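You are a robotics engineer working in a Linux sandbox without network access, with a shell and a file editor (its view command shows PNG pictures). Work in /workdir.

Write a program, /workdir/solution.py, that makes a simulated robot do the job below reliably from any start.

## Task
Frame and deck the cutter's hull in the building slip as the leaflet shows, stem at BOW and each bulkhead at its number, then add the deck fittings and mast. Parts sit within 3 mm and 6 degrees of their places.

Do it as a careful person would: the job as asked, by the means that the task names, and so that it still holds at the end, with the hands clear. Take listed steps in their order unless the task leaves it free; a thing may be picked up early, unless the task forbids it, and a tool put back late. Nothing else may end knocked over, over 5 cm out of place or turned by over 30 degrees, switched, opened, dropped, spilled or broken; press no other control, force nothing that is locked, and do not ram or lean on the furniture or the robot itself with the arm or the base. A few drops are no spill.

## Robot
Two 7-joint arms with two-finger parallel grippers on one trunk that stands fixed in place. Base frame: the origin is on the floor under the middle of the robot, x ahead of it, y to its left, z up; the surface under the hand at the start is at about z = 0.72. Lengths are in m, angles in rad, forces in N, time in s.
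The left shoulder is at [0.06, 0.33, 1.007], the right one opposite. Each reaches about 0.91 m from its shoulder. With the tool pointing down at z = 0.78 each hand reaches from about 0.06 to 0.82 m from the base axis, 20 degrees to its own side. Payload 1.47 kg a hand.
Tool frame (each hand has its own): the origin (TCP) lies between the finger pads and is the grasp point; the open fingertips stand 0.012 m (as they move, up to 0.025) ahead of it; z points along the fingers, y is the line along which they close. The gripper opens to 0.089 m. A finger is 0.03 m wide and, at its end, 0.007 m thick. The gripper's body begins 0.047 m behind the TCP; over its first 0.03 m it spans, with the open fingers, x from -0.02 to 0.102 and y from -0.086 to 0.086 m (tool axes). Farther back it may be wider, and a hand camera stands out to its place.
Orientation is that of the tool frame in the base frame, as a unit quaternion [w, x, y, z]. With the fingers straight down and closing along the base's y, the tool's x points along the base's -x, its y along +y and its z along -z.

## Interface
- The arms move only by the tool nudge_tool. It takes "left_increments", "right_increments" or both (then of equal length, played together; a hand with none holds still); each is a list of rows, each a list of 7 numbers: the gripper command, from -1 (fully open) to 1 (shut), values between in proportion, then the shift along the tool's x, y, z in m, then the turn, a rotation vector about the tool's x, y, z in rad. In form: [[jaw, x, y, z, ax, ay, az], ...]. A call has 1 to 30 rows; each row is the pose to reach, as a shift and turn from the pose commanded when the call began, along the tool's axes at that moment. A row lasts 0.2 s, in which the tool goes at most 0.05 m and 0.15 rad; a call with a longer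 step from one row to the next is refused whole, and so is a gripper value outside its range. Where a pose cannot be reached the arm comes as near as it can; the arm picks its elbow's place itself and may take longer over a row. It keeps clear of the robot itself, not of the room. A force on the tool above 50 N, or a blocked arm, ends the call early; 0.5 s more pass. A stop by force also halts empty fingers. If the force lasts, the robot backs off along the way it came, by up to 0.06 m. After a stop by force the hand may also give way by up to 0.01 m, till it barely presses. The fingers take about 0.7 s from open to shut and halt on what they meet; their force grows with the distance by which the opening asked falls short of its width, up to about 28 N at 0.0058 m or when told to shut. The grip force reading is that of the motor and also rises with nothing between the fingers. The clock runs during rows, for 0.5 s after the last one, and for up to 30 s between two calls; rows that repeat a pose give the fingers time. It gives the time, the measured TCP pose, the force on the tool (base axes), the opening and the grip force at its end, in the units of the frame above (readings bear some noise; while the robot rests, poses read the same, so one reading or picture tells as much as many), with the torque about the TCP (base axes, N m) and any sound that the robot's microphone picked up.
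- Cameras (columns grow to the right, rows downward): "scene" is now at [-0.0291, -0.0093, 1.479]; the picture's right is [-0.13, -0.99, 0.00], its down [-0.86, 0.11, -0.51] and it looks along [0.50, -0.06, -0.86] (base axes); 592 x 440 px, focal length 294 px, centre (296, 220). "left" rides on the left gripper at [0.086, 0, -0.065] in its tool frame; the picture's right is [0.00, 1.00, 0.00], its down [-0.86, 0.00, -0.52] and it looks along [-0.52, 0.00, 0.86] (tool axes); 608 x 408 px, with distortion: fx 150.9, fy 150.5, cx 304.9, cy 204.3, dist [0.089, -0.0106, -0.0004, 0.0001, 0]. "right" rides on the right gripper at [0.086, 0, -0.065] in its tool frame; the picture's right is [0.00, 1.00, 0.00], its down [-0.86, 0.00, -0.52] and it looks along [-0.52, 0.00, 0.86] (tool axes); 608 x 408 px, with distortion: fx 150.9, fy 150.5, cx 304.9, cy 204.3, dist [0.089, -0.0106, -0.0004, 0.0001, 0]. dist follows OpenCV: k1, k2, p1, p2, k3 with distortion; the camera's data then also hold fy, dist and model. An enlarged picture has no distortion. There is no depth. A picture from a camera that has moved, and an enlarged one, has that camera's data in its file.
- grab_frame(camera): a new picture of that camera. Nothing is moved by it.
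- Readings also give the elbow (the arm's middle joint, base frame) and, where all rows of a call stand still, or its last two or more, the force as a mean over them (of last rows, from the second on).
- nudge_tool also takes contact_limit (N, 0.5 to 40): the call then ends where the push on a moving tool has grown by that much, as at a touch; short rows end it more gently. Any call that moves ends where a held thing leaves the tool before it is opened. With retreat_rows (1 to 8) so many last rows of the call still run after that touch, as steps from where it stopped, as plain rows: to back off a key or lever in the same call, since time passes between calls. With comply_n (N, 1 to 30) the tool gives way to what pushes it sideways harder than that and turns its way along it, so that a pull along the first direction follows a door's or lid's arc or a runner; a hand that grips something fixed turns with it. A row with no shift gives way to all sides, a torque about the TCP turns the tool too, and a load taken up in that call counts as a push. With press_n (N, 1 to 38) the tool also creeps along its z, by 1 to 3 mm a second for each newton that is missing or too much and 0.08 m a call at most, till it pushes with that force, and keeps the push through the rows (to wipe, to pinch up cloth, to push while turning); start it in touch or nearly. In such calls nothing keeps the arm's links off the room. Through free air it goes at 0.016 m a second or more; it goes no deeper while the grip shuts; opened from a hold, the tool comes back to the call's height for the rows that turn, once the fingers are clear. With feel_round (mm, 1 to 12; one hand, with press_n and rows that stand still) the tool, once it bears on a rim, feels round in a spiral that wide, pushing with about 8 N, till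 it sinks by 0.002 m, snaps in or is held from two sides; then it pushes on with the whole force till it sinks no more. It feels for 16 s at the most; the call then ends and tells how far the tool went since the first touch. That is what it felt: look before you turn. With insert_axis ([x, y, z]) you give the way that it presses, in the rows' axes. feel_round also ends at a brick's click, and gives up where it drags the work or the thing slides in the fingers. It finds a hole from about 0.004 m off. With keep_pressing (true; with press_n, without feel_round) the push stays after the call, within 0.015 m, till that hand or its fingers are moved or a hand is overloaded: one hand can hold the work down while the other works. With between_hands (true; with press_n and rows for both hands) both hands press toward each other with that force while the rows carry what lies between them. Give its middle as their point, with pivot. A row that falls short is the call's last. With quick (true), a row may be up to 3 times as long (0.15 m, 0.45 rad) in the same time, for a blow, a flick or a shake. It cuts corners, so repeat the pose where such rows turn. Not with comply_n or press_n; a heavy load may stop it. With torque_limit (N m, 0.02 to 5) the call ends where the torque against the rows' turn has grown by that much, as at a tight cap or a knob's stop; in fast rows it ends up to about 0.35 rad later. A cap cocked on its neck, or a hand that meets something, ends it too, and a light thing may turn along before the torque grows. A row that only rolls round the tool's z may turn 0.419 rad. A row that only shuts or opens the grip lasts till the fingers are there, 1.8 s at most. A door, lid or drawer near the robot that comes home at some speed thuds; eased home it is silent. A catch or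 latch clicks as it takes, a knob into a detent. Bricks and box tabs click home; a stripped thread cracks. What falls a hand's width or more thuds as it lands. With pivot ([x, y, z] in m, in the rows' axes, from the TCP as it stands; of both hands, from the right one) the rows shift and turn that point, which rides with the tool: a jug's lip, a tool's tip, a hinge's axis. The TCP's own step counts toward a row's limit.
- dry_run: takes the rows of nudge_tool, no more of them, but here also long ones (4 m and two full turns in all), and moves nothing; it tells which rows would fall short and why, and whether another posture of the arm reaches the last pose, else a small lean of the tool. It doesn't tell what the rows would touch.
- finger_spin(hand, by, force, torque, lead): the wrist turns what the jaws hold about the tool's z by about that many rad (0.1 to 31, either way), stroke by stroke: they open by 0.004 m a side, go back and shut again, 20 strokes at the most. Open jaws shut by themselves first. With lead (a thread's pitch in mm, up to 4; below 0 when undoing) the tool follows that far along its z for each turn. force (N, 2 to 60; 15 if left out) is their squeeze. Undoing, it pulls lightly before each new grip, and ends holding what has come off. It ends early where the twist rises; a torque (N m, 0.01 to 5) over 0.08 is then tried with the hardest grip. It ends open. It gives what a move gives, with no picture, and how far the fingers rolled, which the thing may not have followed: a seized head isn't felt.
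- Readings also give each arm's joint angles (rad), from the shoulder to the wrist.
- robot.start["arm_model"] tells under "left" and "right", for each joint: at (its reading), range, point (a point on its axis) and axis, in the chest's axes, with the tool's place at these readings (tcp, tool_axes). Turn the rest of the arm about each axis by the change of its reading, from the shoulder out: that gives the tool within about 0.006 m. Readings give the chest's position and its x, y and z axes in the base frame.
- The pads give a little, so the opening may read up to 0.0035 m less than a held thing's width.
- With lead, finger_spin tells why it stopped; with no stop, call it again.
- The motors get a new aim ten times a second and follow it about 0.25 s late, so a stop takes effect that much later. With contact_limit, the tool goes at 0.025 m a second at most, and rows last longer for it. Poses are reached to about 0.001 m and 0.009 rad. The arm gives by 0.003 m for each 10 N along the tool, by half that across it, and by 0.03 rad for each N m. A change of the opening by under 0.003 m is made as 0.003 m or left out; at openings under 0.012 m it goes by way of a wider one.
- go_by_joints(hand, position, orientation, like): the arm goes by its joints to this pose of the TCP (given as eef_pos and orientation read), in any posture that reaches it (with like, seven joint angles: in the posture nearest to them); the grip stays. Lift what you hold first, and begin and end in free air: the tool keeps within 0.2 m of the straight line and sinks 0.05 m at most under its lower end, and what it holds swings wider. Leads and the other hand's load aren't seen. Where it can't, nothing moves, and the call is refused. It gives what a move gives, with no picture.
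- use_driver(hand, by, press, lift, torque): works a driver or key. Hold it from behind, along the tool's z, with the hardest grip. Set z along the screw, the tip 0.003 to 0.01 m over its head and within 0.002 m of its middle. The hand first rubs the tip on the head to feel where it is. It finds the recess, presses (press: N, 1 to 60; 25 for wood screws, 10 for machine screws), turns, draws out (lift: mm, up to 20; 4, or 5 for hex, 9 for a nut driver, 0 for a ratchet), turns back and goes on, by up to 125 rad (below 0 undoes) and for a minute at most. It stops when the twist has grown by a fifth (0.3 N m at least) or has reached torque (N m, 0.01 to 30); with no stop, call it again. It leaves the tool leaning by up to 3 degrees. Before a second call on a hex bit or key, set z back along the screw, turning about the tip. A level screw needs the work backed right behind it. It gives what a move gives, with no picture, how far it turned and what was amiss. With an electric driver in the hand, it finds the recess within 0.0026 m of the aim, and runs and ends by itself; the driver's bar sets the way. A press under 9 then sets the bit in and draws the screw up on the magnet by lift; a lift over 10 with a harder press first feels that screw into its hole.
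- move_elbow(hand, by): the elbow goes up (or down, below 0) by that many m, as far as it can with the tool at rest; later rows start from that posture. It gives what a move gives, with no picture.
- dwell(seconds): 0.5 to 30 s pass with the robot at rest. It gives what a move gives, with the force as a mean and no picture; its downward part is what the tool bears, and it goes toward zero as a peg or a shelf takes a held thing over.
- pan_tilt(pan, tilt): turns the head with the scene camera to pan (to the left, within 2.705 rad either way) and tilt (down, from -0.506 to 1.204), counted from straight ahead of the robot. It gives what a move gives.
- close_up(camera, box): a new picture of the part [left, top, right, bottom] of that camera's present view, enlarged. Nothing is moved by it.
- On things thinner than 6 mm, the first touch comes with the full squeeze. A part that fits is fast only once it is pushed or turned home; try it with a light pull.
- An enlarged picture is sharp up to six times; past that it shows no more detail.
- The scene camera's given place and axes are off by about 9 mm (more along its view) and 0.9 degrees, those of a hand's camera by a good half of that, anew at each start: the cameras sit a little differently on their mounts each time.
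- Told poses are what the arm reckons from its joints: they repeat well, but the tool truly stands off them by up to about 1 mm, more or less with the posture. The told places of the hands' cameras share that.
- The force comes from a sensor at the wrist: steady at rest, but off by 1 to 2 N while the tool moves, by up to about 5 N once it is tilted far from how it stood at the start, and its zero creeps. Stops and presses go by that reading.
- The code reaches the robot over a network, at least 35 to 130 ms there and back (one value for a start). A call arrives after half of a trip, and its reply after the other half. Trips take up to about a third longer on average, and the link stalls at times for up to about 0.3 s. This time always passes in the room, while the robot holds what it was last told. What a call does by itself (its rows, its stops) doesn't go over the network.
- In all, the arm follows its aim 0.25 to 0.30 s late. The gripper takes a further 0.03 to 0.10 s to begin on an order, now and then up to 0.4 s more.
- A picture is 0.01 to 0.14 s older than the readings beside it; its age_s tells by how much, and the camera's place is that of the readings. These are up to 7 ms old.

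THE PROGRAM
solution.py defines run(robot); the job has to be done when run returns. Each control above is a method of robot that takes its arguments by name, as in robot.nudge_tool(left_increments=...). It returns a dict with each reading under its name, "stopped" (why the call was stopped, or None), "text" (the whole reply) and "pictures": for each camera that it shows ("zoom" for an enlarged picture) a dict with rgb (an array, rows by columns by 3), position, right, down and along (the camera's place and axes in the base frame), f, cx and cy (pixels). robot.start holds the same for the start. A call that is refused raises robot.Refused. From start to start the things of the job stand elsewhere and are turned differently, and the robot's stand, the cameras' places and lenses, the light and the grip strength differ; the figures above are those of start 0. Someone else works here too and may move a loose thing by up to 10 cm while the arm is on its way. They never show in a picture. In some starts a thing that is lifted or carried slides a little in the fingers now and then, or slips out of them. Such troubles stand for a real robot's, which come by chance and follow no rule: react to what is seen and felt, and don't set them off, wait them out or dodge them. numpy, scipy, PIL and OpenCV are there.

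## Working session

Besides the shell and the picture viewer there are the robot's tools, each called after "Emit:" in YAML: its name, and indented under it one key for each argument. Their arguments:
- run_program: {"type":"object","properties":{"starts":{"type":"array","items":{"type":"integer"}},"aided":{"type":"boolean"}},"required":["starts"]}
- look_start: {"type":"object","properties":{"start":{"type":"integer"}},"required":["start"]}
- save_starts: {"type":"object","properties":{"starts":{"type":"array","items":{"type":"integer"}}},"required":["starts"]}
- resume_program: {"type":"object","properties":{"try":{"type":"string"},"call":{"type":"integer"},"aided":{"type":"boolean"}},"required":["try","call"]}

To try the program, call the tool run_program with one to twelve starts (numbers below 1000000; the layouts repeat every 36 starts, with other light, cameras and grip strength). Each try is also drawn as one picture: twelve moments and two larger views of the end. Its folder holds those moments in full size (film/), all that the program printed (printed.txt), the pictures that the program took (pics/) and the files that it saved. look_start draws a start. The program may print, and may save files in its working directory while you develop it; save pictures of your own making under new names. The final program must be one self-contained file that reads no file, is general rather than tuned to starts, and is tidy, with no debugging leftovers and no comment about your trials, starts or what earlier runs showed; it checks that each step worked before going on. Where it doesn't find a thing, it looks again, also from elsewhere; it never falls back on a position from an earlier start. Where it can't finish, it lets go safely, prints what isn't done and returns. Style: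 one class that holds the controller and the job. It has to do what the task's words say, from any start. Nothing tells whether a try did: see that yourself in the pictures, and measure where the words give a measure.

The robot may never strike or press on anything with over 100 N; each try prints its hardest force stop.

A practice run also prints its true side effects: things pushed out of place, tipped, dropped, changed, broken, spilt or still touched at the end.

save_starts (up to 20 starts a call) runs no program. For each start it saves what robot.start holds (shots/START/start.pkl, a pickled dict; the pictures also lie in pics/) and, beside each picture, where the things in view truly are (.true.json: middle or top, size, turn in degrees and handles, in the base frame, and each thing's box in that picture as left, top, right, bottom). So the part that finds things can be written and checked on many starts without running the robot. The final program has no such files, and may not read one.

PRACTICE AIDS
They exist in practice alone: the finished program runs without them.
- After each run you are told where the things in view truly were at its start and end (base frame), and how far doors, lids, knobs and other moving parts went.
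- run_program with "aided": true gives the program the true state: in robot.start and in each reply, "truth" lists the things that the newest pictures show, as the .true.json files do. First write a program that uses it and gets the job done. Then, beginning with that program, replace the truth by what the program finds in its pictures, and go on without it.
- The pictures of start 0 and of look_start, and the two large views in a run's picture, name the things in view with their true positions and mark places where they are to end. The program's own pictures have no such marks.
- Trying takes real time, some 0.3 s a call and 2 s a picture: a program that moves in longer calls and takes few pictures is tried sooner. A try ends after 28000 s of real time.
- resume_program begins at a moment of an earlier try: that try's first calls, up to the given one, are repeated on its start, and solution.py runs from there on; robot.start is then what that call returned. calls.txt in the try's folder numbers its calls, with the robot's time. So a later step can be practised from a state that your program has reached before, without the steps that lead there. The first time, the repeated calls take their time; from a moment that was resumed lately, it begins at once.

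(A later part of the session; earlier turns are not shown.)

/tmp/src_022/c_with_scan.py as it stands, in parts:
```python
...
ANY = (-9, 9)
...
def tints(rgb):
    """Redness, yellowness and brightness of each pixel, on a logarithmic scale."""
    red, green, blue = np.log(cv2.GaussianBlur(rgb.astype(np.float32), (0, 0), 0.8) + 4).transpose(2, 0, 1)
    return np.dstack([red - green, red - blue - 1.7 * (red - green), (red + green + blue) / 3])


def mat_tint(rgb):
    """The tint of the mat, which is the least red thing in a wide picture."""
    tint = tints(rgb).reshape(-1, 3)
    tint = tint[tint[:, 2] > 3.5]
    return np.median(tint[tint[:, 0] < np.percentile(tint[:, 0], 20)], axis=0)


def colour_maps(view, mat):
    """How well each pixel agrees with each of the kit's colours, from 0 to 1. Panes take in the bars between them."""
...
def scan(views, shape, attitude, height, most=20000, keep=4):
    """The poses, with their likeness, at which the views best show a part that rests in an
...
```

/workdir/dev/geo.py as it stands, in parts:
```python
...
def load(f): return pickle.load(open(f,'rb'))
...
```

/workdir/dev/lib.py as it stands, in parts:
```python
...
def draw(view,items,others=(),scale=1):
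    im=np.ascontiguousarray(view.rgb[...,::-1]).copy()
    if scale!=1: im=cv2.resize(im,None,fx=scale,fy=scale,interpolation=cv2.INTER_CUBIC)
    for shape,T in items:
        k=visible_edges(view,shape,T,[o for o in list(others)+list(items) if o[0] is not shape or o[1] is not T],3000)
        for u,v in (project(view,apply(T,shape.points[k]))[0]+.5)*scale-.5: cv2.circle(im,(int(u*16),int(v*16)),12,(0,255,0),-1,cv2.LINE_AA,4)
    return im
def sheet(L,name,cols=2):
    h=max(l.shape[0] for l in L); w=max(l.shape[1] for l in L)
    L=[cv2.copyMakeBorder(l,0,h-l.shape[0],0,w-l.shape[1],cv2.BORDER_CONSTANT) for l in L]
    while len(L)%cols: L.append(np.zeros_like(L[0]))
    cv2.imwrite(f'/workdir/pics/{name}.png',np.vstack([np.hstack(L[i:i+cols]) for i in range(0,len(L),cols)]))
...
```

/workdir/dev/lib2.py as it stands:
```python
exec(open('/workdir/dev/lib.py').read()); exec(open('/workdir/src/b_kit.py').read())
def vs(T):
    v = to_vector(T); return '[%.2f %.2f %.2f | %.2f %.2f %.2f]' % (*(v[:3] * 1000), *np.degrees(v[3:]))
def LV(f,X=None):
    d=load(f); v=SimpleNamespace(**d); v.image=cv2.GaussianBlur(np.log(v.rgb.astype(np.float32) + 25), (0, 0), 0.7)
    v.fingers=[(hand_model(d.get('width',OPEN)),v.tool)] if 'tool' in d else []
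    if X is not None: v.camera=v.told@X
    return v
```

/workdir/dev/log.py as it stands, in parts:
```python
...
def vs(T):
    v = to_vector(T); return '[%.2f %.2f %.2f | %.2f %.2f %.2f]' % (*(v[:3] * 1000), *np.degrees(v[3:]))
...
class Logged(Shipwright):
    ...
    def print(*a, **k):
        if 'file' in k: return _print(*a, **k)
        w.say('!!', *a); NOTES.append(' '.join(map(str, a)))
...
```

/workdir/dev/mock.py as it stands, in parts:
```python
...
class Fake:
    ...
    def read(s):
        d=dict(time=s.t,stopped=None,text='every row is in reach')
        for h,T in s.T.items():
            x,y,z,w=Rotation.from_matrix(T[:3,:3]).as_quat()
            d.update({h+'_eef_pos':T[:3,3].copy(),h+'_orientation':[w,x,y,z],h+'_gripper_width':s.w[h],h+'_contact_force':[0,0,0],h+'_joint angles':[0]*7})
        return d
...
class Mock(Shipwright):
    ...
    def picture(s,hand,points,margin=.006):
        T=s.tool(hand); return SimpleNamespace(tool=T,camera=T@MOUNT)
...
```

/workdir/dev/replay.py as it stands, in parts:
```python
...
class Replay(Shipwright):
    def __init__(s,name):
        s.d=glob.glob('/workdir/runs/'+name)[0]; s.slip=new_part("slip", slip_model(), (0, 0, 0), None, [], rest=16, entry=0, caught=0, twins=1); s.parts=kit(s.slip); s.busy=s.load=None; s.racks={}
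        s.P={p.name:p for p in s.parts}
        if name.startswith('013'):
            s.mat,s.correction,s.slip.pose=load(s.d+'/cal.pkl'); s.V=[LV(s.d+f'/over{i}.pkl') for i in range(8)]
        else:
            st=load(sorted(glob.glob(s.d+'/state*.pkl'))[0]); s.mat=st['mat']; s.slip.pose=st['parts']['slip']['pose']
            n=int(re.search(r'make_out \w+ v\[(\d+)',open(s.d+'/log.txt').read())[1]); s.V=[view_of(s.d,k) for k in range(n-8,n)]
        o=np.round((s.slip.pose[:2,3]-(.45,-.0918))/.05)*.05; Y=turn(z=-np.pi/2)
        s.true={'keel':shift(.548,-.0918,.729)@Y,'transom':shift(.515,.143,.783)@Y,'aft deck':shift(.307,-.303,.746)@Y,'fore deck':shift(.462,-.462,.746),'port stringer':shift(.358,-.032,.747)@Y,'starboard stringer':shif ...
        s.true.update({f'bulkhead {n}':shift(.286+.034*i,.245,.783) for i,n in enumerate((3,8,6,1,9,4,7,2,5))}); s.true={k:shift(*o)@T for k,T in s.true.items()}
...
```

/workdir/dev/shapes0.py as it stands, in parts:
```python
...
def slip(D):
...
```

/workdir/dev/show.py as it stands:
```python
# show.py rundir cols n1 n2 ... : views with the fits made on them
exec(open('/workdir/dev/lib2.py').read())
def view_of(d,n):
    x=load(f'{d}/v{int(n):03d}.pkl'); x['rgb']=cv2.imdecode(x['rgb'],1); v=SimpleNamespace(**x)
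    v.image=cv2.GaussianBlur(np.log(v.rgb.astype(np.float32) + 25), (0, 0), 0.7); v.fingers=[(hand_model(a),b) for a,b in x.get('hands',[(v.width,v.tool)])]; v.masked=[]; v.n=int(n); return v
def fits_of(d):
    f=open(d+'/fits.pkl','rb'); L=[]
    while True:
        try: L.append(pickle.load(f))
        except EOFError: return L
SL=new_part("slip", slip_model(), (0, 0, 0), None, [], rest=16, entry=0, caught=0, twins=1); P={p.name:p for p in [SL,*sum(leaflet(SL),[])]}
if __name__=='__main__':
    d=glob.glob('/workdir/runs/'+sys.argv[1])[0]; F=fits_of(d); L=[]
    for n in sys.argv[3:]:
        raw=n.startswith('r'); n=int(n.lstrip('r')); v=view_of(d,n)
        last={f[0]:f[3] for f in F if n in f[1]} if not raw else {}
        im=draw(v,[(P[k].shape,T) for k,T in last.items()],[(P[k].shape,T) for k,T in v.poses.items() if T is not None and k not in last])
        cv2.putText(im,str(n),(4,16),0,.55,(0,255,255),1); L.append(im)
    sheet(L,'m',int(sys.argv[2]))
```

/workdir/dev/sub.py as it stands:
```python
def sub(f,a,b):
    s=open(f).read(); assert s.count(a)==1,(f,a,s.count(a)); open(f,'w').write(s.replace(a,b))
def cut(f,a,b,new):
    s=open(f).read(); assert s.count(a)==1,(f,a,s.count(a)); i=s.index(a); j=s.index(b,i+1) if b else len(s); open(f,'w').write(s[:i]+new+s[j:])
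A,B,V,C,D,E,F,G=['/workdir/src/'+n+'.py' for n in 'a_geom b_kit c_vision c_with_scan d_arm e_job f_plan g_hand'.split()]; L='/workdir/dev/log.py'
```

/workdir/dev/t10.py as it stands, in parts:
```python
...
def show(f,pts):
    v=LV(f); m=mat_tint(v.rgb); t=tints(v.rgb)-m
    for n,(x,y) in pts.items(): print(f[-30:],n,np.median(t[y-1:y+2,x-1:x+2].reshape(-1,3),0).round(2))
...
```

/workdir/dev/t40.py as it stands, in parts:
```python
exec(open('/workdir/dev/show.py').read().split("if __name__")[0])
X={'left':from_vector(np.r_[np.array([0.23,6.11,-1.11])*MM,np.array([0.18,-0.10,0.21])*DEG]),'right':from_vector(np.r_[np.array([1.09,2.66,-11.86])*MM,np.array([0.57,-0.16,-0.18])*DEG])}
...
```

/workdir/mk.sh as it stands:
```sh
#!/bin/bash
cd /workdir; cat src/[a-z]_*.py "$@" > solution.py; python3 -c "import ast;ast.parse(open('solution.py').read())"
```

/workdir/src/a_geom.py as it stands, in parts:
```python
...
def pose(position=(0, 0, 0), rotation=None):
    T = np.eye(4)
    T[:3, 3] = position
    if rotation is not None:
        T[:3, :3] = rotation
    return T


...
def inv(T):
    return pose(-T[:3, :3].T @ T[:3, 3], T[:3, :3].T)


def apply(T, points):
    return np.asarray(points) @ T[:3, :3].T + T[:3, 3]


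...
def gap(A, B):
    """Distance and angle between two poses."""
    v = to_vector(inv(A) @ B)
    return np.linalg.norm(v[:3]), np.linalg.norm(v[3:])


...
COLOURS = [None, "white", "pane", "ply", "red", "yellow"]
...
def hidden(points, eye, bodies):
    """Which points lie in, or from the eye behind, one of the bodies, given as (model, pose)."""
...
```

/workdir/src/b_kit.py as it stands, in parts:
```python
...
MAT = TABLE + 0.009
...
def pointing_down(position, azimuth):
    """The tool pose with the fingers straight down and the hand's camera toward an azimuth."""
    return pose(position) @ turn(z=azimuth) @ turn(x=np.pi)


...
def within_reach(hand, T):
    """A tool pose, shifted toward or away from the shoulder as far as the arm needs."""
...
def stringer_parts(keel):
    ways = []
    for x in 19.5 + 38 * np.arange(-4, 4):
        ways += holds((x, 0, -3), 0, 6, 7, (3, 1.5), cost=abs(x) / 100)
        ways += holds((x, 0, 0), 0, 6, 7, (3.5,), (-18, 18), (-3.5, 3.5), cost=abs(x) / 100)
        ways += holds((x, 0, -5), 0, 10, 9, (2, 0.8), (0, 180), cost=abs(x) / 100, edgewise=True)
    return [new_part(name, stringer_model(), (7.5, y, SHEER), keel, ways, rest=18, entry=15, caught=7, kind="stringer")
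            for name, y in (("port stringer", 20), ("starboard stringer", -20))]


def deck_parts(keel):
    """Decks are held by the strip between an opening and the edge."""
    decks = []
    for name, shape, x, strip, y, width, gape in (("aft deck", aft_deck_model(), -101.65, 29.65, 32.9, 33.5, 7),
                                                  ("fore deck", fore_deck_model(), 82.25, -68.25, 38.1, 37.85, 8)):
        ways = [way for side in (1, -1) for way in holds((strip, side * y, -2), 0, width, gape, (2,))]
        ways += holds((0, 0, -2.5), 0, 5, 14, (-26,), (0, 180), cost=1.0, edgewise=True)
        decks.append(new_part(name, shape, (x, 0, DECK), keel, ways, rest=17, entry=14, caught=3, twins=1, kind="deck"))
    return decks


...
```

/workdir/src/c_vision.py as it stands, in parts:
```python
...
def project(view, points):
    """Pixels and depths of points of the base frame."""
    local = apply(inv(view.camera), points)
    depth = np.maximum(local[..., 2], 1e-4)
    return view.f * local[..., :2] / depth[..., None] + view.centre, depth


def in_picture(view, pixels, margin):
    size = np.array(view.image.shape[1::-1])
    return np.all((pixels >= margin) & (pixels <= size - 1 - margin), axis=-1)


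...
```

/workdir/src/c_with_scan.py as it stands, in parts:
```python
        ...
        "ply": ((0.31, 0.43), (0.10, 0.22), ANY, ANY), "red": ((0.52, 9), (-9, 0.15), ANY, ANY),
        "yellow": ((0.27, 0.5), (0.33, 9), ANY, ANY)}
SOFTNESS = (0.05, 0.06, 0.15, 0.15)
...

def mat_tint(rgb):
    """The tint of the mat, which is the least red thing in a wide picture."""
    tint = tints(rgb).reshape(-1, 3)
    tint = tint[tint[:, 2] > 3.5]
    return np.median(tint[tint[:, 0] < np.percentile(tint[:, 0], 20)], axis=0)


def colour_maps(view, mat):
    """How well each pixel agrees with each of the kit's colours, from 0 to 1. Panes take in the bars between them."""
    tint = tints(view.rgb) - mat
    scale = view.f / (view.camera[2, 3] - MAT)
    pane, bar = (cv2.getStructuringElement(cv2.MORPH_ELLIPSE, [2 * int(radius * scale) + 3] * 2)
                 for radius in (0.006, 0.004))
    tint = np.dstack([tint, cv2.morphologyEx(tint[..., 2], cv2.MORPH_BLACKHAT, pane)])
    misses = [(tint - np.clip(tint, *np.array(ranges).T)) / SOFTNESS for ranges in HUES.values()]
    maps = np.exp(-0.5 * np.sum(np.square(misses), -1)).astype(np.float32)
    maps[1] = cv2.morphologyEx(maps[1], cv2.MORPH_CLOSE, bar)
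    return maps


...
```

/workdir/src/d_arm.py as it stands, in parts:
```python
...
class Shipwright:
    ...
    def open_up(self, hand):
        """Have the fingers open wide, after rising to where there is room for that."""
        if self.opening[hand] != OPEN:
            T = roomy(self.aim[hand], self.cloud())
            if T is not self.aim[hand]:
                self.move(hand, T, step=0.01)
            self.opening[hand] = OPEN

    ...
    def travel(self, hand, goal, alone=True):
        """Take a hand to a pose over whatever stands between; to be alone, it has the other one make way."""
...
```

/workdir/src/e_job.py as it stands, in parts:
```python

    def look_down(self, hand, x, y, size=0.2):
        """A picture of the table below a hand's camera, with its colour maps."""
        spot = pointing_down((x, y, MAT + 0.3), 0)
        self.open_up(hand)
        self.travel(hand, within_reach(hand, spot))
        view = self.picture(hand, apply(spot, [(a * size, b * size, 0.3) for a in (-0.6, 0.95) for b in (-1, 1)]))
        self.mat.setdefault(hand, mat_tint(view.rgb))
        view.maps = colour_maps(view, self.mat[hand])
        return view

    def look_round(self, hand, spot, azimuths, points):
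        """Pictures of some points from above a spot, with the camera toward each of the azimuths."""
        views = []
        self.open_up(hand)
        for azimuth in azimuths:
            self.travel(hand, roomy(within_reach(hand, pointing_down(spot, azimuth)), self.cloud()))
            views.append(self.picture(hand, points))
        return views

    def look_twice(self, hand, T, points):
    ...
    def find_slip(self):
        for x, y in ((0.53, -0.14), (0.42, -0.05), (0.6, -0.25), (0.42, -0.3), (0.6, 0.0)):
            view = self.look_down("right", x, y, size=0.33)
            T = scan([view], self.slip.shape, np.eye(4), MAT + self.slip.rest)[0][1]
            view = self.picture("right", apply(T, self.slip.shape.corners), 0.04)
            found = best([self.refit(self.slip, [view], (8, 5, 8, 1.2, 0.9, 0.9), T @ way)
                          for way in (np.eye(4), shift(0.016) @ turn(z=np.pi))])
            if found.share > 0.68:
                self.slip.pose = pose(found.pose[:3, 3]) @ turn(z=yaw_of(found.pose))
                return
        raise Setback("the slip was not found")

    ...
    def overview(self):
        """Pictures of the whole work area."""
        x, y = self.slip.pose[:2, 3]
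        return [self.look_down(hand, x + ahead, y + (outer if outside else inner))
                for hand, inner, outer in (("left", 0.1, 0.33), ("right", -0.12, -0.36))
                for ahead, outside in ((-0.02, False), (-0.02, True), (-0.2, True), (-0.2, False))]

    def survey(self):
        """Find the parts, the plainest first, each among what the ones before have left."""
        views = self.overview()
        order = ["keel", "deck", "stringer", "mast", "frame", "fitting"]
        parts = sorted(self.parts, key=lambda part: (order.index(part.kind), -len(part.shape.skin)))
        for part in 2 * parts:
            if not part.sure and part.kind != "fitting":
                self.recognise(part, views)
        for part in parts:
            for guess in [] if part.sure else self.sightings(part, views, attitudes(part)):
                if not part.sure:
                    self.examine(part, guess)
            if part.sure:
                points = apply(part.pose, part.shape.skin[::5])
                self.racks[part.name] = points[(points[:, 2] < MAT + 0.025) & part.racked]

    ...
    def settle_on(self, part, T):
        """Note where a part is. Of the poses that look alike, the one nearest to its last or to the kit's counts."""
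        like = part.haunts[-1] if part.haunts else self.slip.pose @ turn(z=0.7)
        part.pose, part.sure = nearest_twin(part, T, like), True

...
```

View /workdir/pics/m.png

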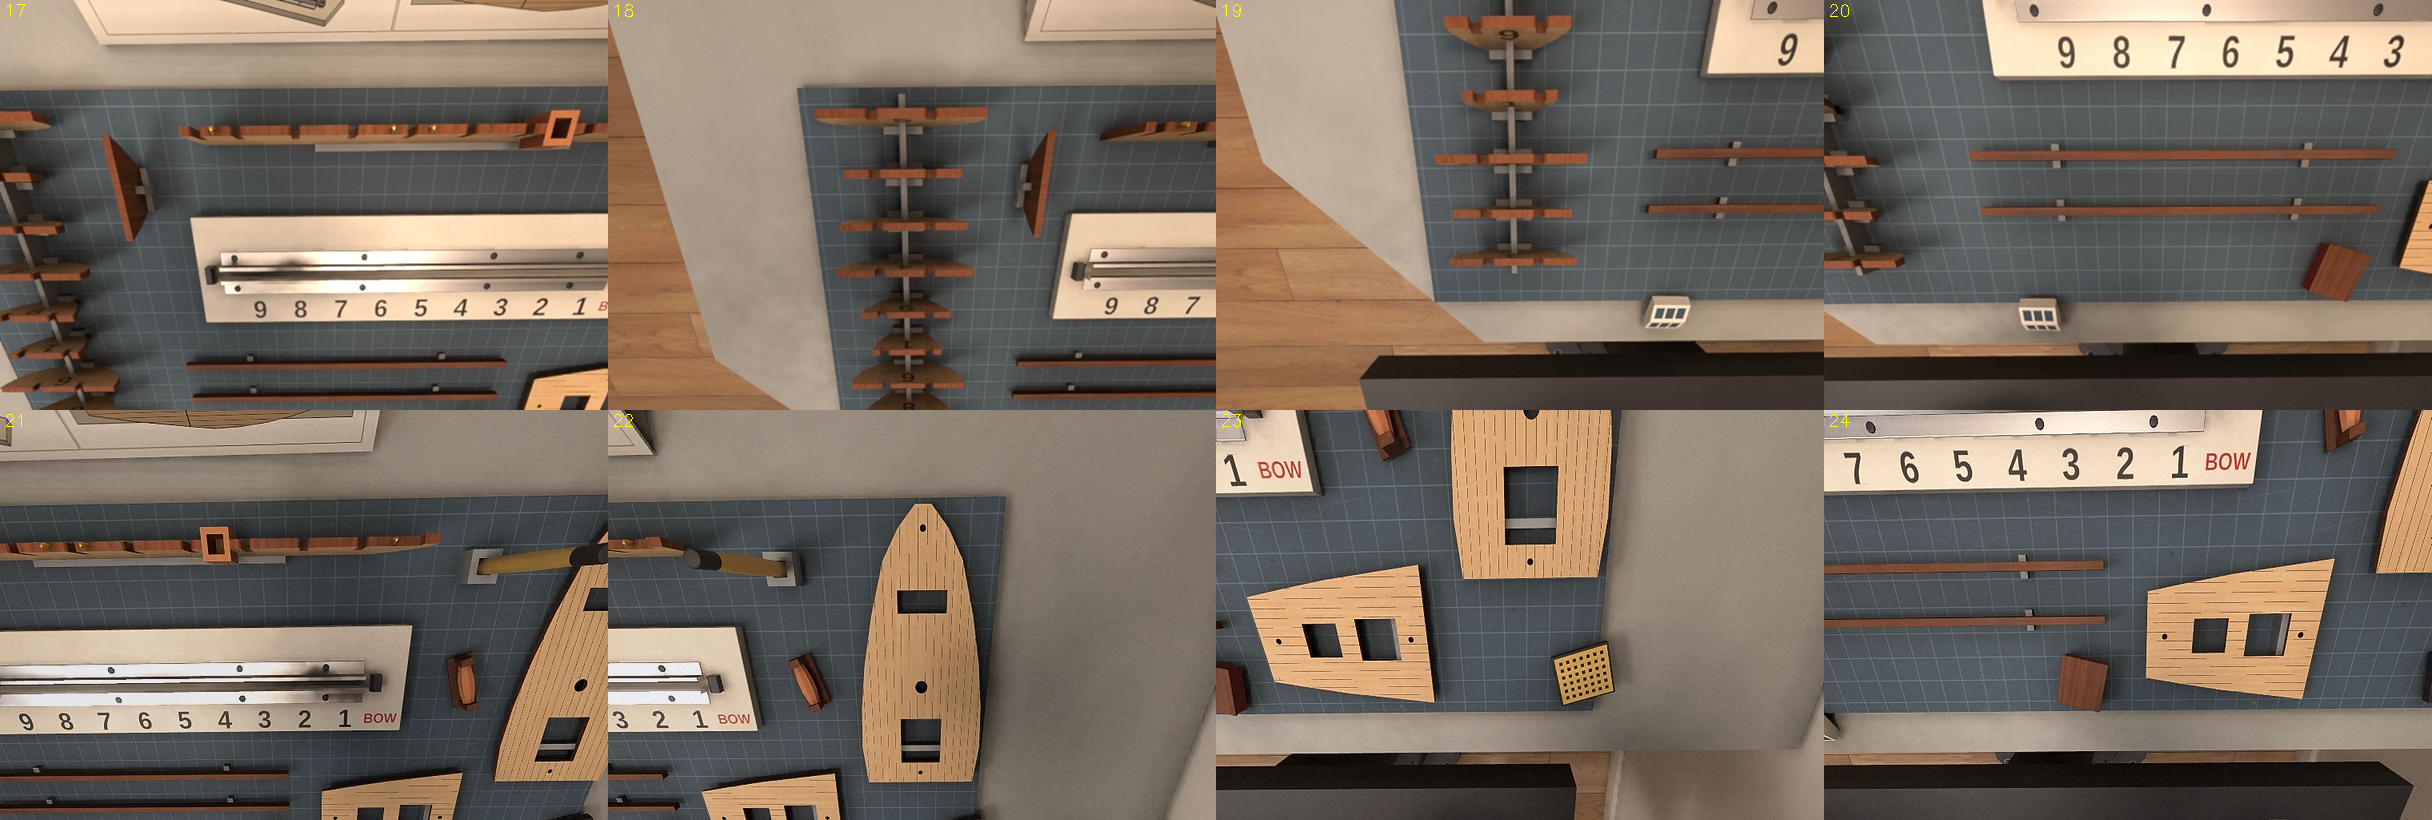

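```bash
cd /workdir && cat > dev/t41.py <<'EOF'
exec(open('/workdir/dev/show.py').read().split("if __name__")[0])
ref=load(glob.glob('runs/023_start0/state*.pkl')[0])['parts']
for d in sorted(glob.glob('runs/023_start*'),key=lambda d:int(d.split('start')[1])):
    st=load(glob.glob(d+'/state*.pkl')[0]); Q={k:x['pose'] for k,x in st['parts'].items()}
    for k in Q:
        if Q[k] is None: Q[k]=Q['slip']@inv(ref['slip']['pose'])@ref[k]['pose'] if k!='mast' else None
    for hand,ns in (('left',range(17,21)),('right',range(21,25))):
        acc={}
        for n in ns:
            v=view_of(d,n); t=tints(v.rgb)-st['mat'][hand]
            B=[(P[k].shape,T) for k,T in Q.items() if T is not None]
            for name,c in (('aft deck','ply'),('fore deck','ply'),('port stringer','red'),('mast','yellow'),('slip','white')):
                if Q[name] is None: continue
                sh=P[name].shape; i=np.flatnonzero(sh.hues==COLOURS.index(c)-1); i=i[np.linspace(0,len(i)-1,1500).astype(int)]
                if name!='mast': i=i[sh.skin[i,2]==0]
                pts=apply(Q[name],sh.skin[i]); px=project(v,pts)[0]; ok=in_picture(v,px,2)&~hidden(pts,v.camera[:3,3],B)
                c_,r=np.round(px[ok]).astype(int).T; acc.setdefault(name[:4],[]).append(t[r,c_])
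        print(d[9:].ljust(8),hand[0],'mat',st['mat'][hand].round(2),*['%s %s'%(k,np.median(np.vstack(x),0).round(2)) for k,x in acc.items() if len(np.vstack(x))>50])
EOF
OMP_NUM_THREADS=1 python3 dev/t41.py
```

```text
start0   l mat [-0.12  0.03  4.33] aft  [0.35 0.15 0.74] port [ 0.56 -0.02 -0.21] mast [ 0.13  0.03 -0.  ] slip [0.19 0.05 0.87]
start0   r mat [0.02 0.06 4.48] aft  [0.26 0.13 0.61] fore [0.27 0.14 0.57] port [ 0.39 -0.07 -0.04] mast [0.26 0.3  0.04] slip [0.08 0.04 0.89]
start3   l mat [-0.12  0.01  4.32] aft  [0.36 0.16 0.68] port [ 0.53 -0.03 -0.05] slip [0.19 0.05 0.94]
start3   r mat [-0.09  0.01  4.41] aft  [0.32 0.14 0.77] fore [0.32 0.15 0.7 ] port [ 0.48 -0.04  0.09] mast [0.31 0.3  0.15] slip [0.16 0.05 1.03]
start5   l mat [-0.13  0.03  4.32] aft  [0.35 0.15 0.7 ] port [ 0.53 -0.03 -0.07] slip [0.2  0.05 0.97]
start5   r mat [-0.01  0.02  4.55] aft  [0.23 0.13 0.61] fore [0.24 0.14 0.57] port [ 0.39 -0.06 -0.03] mast [0.23 0.28 0.03] slip [0.07 0.04 0.89]
start9   l mat [-0.1  -0.01  4.12] aft  [0.36 0.16 0.73] port [ 0.54 -0.02 -0.04] slip [0.19 0.06 0.98]
start9   r mat [0.01 0.03 4.52] aft  [0.22 0.13 0.58] fore [0.23 0.14 0.55] port [ 0.4  -0.05 -0.13] mast [ 0.22  0.28 -0.05] slip [0.06 0.04 0.84]
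start12  l mat [-0.07  0.03  4.28] aft  [0.35 0.17 0.73] port [ 0.54 -0.03 -0.08] mast [ 0.16  0.03 -0.05] slip [0.19 0.05 0.87]
start12  r mat [-0.07  0.02  4.45] aft  [0.31 0.14 0.62] fore [0.32 0.15 0.61] port [ 0.49 -0.04 -0.11] mast [0.31 0.29 0.07] slip [0.15 0.05 0.91]
start15  l mat [-0.12  0.01  4.35] aft  [0.35 0.15 0.7 ] port [ 0.53 -0.04 -0.12] slip [0.19 0.05 0.89]
start15  r mat [-0.13  0.01  4.52] aft  [0.33 0.14 0.64] fore [0.34 0.15 0.61] port [ 0.51 -0.03 -0.04] mast [ 0.22  0.04 -0.13] slip [0.17 0.05 0.91]
start18  l mat [-0.12  0.01  4.44] aft  [0.35 0.16 0.6 ] fore [ 0.34  0.13 -0.61] port [ 0.31 -0.02 -0.21] mast [ 0.21  0.04 -0.3 ] slip [0.2  0.05 0.72]
start18  r mat [-0.03  0.03  4.42] aft  [0.24 0.13 0.6 ] fore [0.25 0.14 0.57] port [ 0.42 -0.05 -0.12] mast [0.23 0.3  0.03] slip [0.09 0.03 0.91]
start23  l mat [-0.09  0.02  4.37] aft  [0.35 0.17 0.71] port [ 0.52 -0.03 -0.04] slip [0.18 0.06 0.96]
start23  r mat [-0.05 -0.    4.41] aft  [0.32 0.15 0.73] fore [0.33 0.16 0.67] port [ 0.49 -0.04  0.06] mast [0.31 0.31 0.09] slip [0.15 0.06 1.  ]
start26  l mat [-0.11  0.02  4.38] aft  [0.35 0.16 0.69] port [ 0.53 -0.02 -0.13] slip [0.19 0.06 0.91]
start26  r mat [-0.05  0.06  4.37] aft  [0.3  0.14 0.75] fore [0.3  0.15 0.71] port [ 0.45 -0.06  0.1 ] slip [0.13 0.05 1.01]
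start29  l mat [-0.05  0.01  4.37] aft  [0.33 0.16 0.73] port [ 0.53 -0.02 -0.05] slip [0.18 0.06 0.96]
start29  r mat [-0.05  0.03  4.49] aft  [0.29 0.14 0.67] fore [0.31 0.15 0.62] port [ 0.46 -0.06  0.  ] mast [0.3  0.29 0.06] slip [0.13 0.05 0.93]
start32  l mat [-0.13  0.06  4.31] aft  [0.36 0.16 0.69] port [ 0.54 -0.02 -0.07] slip [0.19 0.05 0.94]
start32  r mat [-0.03  0.01  4.29] aft  [0.3  0.14 0.72] fore [0.31 0.15 0.65] port [ 0.44 -0.06  0.09] mast [0.29 0.27 0.06] slip [0.14 0.04 0.97]
start35  l mat [-0.04  0.01  4.46] aft  [0.35 0.17 0.69] port [ 0.51 -0.03 -0.1 ] slip [0.18 0.07 0.87]
start35  r mat [0.04 0.02 4.45] aft  [0.21 0.13 0.65] fore [0.22 0.14 0.52] port [ 0.39 -0.05 -0.11] mast [ 0.22  0.3  -0.1 ] slip [0.06 0.03 0.84]
```

```bash
cd /workdir && python3 - <<'EOF'
exec(open('dev/sub.py').read())
cut(C,'def mat_tint(','def colour_maps(','''def mat_tint(views):
    """The tint of the mat, which is the least red thing in wide pictures."""
    tint = np.vstack([tints(view.rgb).reshape(-1, 3) for view in views])
    tint = tint[tint[:, 2] > 3.5]
    return np.median(tint[tint[:, 0] < np.percentile(tint[:, 0], 12)], axis=0)


''')
cut(D,'    def look_down(','    def look_round(','''    def look_down(self, hand, spots, size=0.2):
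        """Pictures of the table below a hand's camera at some spots, with their colour maps."""
        views = []
        self.open_up(hand)
        for x, y in spots:
            T = pointing_down((x, y, MAT + 0.3), 0)
            self.travel(hand, within_reach(hand, T))
            views.append(self.picture(hand, apply(T, [(a * size, b * size, 0.3) for a in (-0.6, 0.95) for b in (-1, 1)])))
        self.mat[hand] = mat_tint(views)
        for view in views:
            view.maps = colour_maps(view, self.mat[hand])
        return views

''')
sub(E,'''        for x, y in ((0.53, -0.14), (0.42, -0.05), (0.6, -0.25), (0.42, -0.3), (0.6, 0.0)):
            view = self.look_down("right", x, y, size=0.33)
            T = scan([view], self.slip.shape''','''        for spot in ((0.53, -0.14), (0.42, -0.05), (0.6, -0.25), (0.42, -0.3), (0.6, 0.0)):
            T = scan(self.look_down("right", [spot], size=0.33), self.slip.shape''')
cut(E,'        x, y = self.slip.pose[:2, 3]','    def survey(','''        views = []
        for hand, inner, outer in (("left", 0.1, 0.33), ("right", -0.12, -0.36)):
            spots = [(-0.02, inner), (-0.02, outer), (-0.2, outer), (-0.2, inner)]
            views += self.look_down(hand, self.slip.pose[:2, 3] + spots)
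        return views

''')
sub(C,'(0.33, 9), ANY','(0.3, 9), ANY')
EOF
cat > dev/t42.py <<'EOF'
exec(open('/workdir/dev/mock.py').read().split("class Mock")[0])
exec(open('/workdir/dev/show.py').read().split("if __name__")[0])
class S(Shipwright):
    def overview(s): return s.V
    def examine(s,part,guess):
        T=s.true[part.name]; ok=T is None or np.linalg.norm((T-guess)[:2,3])<.03
        s.ex.append(part.name+('' if ok else '(x)'))
        if ok: s.settle_on(part,guess if T is None else T)
for n in sys.argv[2:]:
    d=f'runs/{sys.argv[1]}_start{n}'; st=load(sorted(glob.glob(d+'/state*.pkl'))[0]); s=S(Fake(st['aim'])); s.true={k:x['pose'] for k,x in st['parts'].items()}
    s.slip.pose=s.true['slip']; s.V=[view_of(d,k) for k in range(17,25)]; s.ex=[]; t=time.process_time()
    for W in (s.V[:4],s.V[4:]):
        m=mat_tint(W)
        for v in W: v.maps=colour_maps(v,m)
    s.survey()
    bad=[p.name for p in s.parts if p.pose is None or s.true[p.name] is not None and p.kind!='stringer' and gap(p.pose,s.true[p.name])[0]>.004]
    print(n,mat_tint(s.V[:4]).round(2),mat_tint([view_of(d,1)]).round(2),m.round(2),s.ex,'bad',bad,'cpu %.0f'%(time.process_time()-t),flush=True)
EOF
export OMP_NUM_THREADS=1; python3 dev/t42.py 023 0 3 5 9 12 15 > /tmp/a.txt 2>&1 & python3 dev/t42.py 023 18 23 26 29 32 35 > /tmp/b.txt 2>&1; wait; cat /tmp/a.txt /tmp/b.txt
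```

```text
0 [-0.13  0.03  4.46] [-0.03  0.05  4.38] [-0.12  0.03  4.58] ['keel', 'starboard stringer', 'grating(x)', 'grating(x)', 'grating(x)', 'grating(x)', 'companion', 'windlass', 'skylight'] bad ['grating'] cpu 51
3 [-0.13  0.02  4.45] [-0.11  0.02  4.41] [-0.12  0.02  4.52] ['grating', 'companion', 'windlass', 'skylight'] bad [] cpu 47
5 [-0.14  0.04  4.43] [-0.11  0.01  4.42] [-0.13  0.01  4.48] ['grating', 'companion', 'windlass', 'skylight'] bad ['mast'] cpu 57
9 [-0.11 -0.01  4.34] [-0.09  0.02  4.37] [-0.12  0.03  4.42] ['grating', 'companion', 'windlass', 'skylight'] bad [] cpu 61
12 [-0.08  0.03  4.38] [-0.09  0.03  4.43] [-0.1   0.03  4.45] ['keel', 'starboard stringer', 'grating(x)', 'grating(x)', 'grating(x)', 'grating(x)', 'companion', 'windlass(x)', 'windlass(x)', 'windlass(x)', 'windlass(x)', 'skylight'] bad ['windlass', 'grating'] cpu 77
15 [-0.13  0.01  4.41] [-0.13  0.02  4.53] [-0.14  0.02  4.5 ] ['grating', 'companion', 'windlass', 'skylight'] bad ['mast'] cpu 51
18 [-0.13  0.01  4.44] [-0.11  0.02  4.3 ] [-0.13  0.02  4.39] ['keel', 'port stringer(x)', 'port stringer', 'starboard stringer', 'grating(x)', 'grating(x)', 'grating(x)', 'grating(x)', 'companion', 'windlass', 'skylight'] bad ['grating'] cpu 51
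23 [-0.1   0.03  4.51] [-0.06  0.    4.42] [-0.06  0.01  4.46] ['grating', 'companion', 'windlass', 'skylight'] bad [] cpu 51
26 [-0.12  0.02  4.46] [-0.08  0.06  4.3 ] [-0.1   0.07  4.47] ['grating', 'companion', 'windlass', 'skylight'] bad [] cpu 47
29 [-0.06  0.02  4.49] [-0.07  0.03  4.45] [-0.08  0.03  4.49] ['grating', 'companion', 'windlass', 'skylight'] bad [] cpu 60
32 [-0.14  0.06  4.45] [-0.06  0.02  4.25] [-0.08  0.02  4.34] ['grating', 'companion', 'windlass', 'skylight'] bad [] cpu 60
35 [-0.05  0.02  4.53] [-0.06  0.01  4.3 ] [-0.09  0.01  4.4 ] ['grating', 'companion', 'windlass', 'skylight'] bad [] cpu 59Traceback (most recent call last):
  File "<stdin>", line 10, in <module>
  File "<string>", line 4, in cut
AssertionError: ('/workdir/src/d_arm.py', '    def look_down(', 0)
```

```bash
cd /workdir; grep -n "def look_down\|def picture\|def look_round\|def find_slip\|def overview\|mat_tint\|0.33, 9\|0.3, 9" src/*.py; grep -c "fit slip" runs/023_start*/log.txt; head -5 runs/023_start0/log.txt | cut -c1-180;  head -5 runs/023_start12/log.txt | cut -c1-180; head -5 runs/023_start18/log.txt | cut -c1-180
```

```text
src/c_with_scan.py:10:        "yellow": ((0.27, 0.5), (0.33, 9), ANY, ANY)}
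src/c_with_scan.py:20:def mat_tint(views):
src/d_arm.py:196:    def picture(self, hand, points, margin=0.006):
src/e_job.py:2:    def look_down(self, hand, x, y, size=0.2):
src/e_job.py:8:        self.mat.setdefault(hand, mat_tint(view.rgb))
src/e_job.py:12:    def look_round(self, hand, spot, azimuths, points):
src/e_job.py:45:    def find_slip(self):
src/e_job.py:72:    def overview(self):
runs/023_start0/log.txt:4
runs/023_start12/log.txt:4
runs/023_start15/log.txt:2
runs/023_start18/log.txt:4
runs/023_start23/log.txt:2
runs/023_start26/log.txt:2
runs/023_start29/log.txt:2
runs/023_start3/log.txt:2
runs/023_start32/log.txt:2
runs/023_start35/log.txt:2
runs/023_start5/log.txt:2
runs/023_start9/log.txt:2
  10   14.7    fit slip v[2] d [-1.33 -3.85 5.29 | 1.15 1.14 0.72] sh 0.53/0.61 n 700 sd 0.34 0.22 0.49 0.35 0.24 0.11
  10   14.7    fit slip v[2] d [14.26 8.03 14.23 | 0.29 0.79 -0.11] sh 0.54/0.62 n 695 sd 0.34 0.19 0.39 0.31 0.22 0.11
  14   19.1    fit slip v[4] d [8.17 -1.59 10.72 | 0.73 -0.30 0.13] sh 0.62/0.63 n 594 sd 0.22 0.07 0.26 0.42 0.14 0.04
  14   19.1    fit slip v[4] d [-8.08 1.48 10.93 | -0.58 0.21 0.17] sh 0.93/0.92 n 631 sd 0.21 0.07 0.21 0.39 0.14 0.03
  42   56.1 calibrated right [-0.58 -0.99 11.61 | 0.08 0.06 0.31] [450.29 -91.48 745.68 | 0.00 0.00 -89.95]
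  10   14.1    fit slip v[2] d [-4.27 0.66 -4.92 | 2.09 -0.50 -0.02] sh 0.48/0.54 n 653 sd 0.47 0.11 0.31 0.40 0.27 0.08
  10   14.1    fit slip v[2] d [-4.29 1.79 2.81 | -0.29 -0.63 0.34] sh 0.46/0.53 n 700 sd 0.46 0.11 0.30 0.41 0.27 0.08
  14   18.4    fit slip v[4] d [0.27 -0.21 5.52 | 0.40 0.03 -0.06] sh 0.90/0.87 n 611 sd 0.21 0.06 0.21 0.39 0.14 0.03
  14   18.4    fit slip v[4] d [-0.19 0.23 5.58 | -0.39 -0.10 -0.03] sh 0.62/0.61 n 625 sd 0.23 0.06 0.29 0.43 0.15 0.03
  38   52.7 calibrated right [-0.59 6.68 9.44 | -0.54 0.07 0.08] [500.18 -91.70 745.45 | 0.00 0.00 -89.92]
  10   14.3    fit slip v[2] d [-9.97 2.51 -7.71 | 0.12 0.03 -0.51] sh 0.54/0.60 n 695 sd 0.38 0.18 0.38 0.36 0.25 0.11
  10   14.3    fit slip v[2] d [-6.55 -0.55 -4.02 | 0.32 0.60 -0.84] sh 0.51/0.59 n 676 sd 0.33 0.20 0.43 0.35 0.24 0.11
  14   18.7    fit slip v[4] d [5.68 -0.41 -6.08 | -0.15 0.23 -0.05] sh 0.95/0.93 n 570 sd 0.17 0.07 0.30 0.40 0.14 0.03
  14   18.7    fit slip v[4] d [-5.48 0.37 -6.05 | 0.21 -0.22 -0.09] sh 0.61/0.63 n 551 sd 0.19 0.08 0.34 0.43 0.15 0.04
  39   53.2 calibrated right [-0.54 5.80 -1.96 | -0.19 0.72 -0.39] [450.10 -141.89 744.68 | 0.00 0.00 -89.89]
```

```bash
cd /workdir && python3 - <<'EOF'
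exec(open('dev/sub.py').read())
cut(E,'    def look_down(','    def look_round(','''    def look_down(self, hand, spots, size=0.2):
        """Pictures of the table below a hand's camera at some spots, with their colour maps."""
        views, frame = [], [(a * size, b * size, 0.3) for a in (-0.6, 0.95) for b in (-1, 1)]
        self.open_up(hand)
        for x, y in spots:
            T = pointing_down((x, y, MAT + 0.3), 0)
            self.travel(hand, within_reach(hand, T))
            views.append(self.picture(hand, apply(T, frame)))
        self.mat[hand] = mat_tint(views)
        for view in views:
            view.maps = colour_maps(view, self.mat[hand])
        return views

''')
sub(E,'''        for x, y in ((0.53, -0.14), (0.42, -0.05), (0.6, -0.25), (0.42, -0.3), (0.6, 0.0)):
            view = self.look_down("right", x, y, size=0.33)
            T = scan([view], self.slip.shape''','''        for spot in ((0.53, -0.14), (0.42, -0.05), (0.6, -0.25), (0.42, -0.3), (0.6, 0.0)):
            T = scan(self.look_down("right", [spot], size=0.33), self.slip.shape''')
cut(E,'        x, y = self.slip.pose[:2, 3]','    def survey(','''        views = []
        for hand, inner, outer in (("left", 0.1, 0.33), ("right", -0.12, -0.36)):
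            spots = [(-0.02, inner), (-0.02, outer), (-0.2, outer), (-0.2, inner)]
            views += self.look_down(hand, self.slip.pose[:2, 3] + spots)
        return views

''')
sub(C,'(0.33, 9), ANY','(0.3, 9), ANY')
sub('dev/t42.py',"s.V=[view_of(d,k) for k in range(17,25)]","o=open(d+'/log.txt').read().count('fit slip')-2; s.V=[view_of(d,k+o) for k in range(17,25)]")
EOF
./mk.sh; cat > dev/t43.py <<'EOF'
exec(open('/workdir/dev/show.py').read().split("if __name__")[0])
L=[]
for d in sorted(glob.glob('runs/023_start*'),key=lambda d:int(d.split('start')[1])):
    st=load(glob.glob(d+'/state*.pkl')[0]); v=view_of(d,1); v.maps=colour_maps(v,mat_tint([v])); S=scan([v],SL.shape,np.eye(4),MAT+SL.rest); T=st['parts']['slip']['pose']
    print(d,mat_tint([v]).round(2),*['%.2f %s'%(a,vs(inv(T)@b)) for a,b in S[:2]],flush=True)
    if d[14:] in('0','12','18'): L+= [draw(v,[(SL.shape,S[0][1])]),cv2.cvtColor((v.maps[0]*255).astype(np.uint8),cv2.COLOR_GRAY2BGR)]
sheet(L,'m',2)
EOF
export OMP_NUM_THREADS=1; python3 dev/t42.py 023 0 12 18 5 15 26 > /tmp/a.txt 2>&1 & python3 dev/t43.py; wait; cat /tmp/a.txt
```

```text
runs/023_start0 [-0.03  0.05  4.38] 0.67 [3.93 -1.19 -0.45 | 0.00 0.00 0.02] 0.63 [24.26 -1.87 -0.45 | -0.00 -0.00 -179.96]
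runs/023_start3 [-0.11  0.02  4.41] 0.79 [10.57 -2.73 -0.18 | -0.00 -0.00 -179.73] 0.62 [31.05 -1.81 -0.18 | -0.00 -0.00 -179.26]
runs/023_start5 [-0.11  0.01  4.42] 0.88 [16.18 5.20 0.21 | -0.00 -0.00 -179.75] 0.60 [-25.03 4.58 0.21 | 0.00 0.00 0.04]
runs/023_start9 [-0.09  0.02  4.37] 0.93 [18.03 -4.73 -0.32 | -0.00 -0.00 -179.87] 0.61 [44.17 -4.64 -0.32 | -0.00 -0.00 -179.82]
runs/023_start12 [-0.09  0.03  4.43] 0.85 [-0.02 12.88 0.58 | 0.00 0.00 -0.13] 0.58 [21.95 13.15 0.58 | 0.00 0.00 -0.07]
runs/023_start15 [-0.13  0.02  4.53] 0.90 [19.74 0.05 0.05 | -0.00 -0.00 -179.62] 0.61 [41.92 -0.04 0.05 | 0.00 0.00 179.98]
runs/023_start18 [-0.11  0.02  4.3 ] 0.53 [-8.05 0.11 -0.10 | 0.00 0.00 1.92] 0.50 [-86.15 5.84 -0.10 | 0.00 0.00 0.10]
runs/023_start23 [-0.06  0.    4.42] 0.85 [-7.80 -7.62 0.38 | 0.00 0.00 0.00] 0.60 [45.95 -7.93 0.38 | 0.00 0.00 179.95]
runs/023_start26 [-0.08  0.06  4.3 ] 0.84 [15.74 -4.17 0.17 | 0.00 0.00 179.96] 0.38 [17.89 16.94 0.17 | 0.00 0.00 171.92]
runs/023_start29 [-0.07  0.03  4.45] 0.73 [-0.33 1.57 0.22 | 0.00 0.00 -0.31] 0.57 [-27.76 2.02 0.22 | 0.00 0.00 -0.52]
runs/023_start32 [-0.06  0.02  4.25] 0.74 [-8.87 -0.76 0.44 | 0.00 0.00 0.03] 0.47 [12.44 -2.26 0.44 | 0.00 0.00 175.96]
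runs/023_start35 [-0.06  0.01  4.3 ] 0.80 [10.16 -6.38 -0.22 | 0.00 0.00 0.15] 0.53 [85.04 -5.87 -0.22 | 0.00 0.00 179.86]
0 [-0.13  0.03  4.54] [-0.03  0.05  4.38] [-0.06  0.05  4.46] ['grating', 'companion', 'windlass', 'skylight'] bad [] cpu 32
12 [-0.09  0.03  4.43] [-0.09  0.03  4.43] [-0.11  0.03  4.48] ['grating', 'companion', 'windlass', 'skylight'] bad [] cpu 35
18 [-0.13  0.01  4.47] [-0.11  0.02  4.3 ] [-0.14  0.02  4.34] ['grating', 'companion', 'windlass', 'skylight'] bad [] cpu 34
5 [-0.14  0.04  4.43] [-0.11  0.01  4.42] [-0.13  0.01  4.48] ['grating', 'companion', 'windlass', 'skylight'] bad [] cpu 34
15 [-0.13  0.01  4.41] [-0.13  0.02  4.53] [-0.14  0.02  4.5 ] ['grating', 'companion', 'windlass', 'skylight'] bad ['mast'] cpu 33
26 [-0.12  0.02  4.46] [-0.08  0.06  4.3 ] [-0.1   0.07  4.47] ['grating', 'companion', 'windlass', 'skylight'] bad [] cpu 35
```

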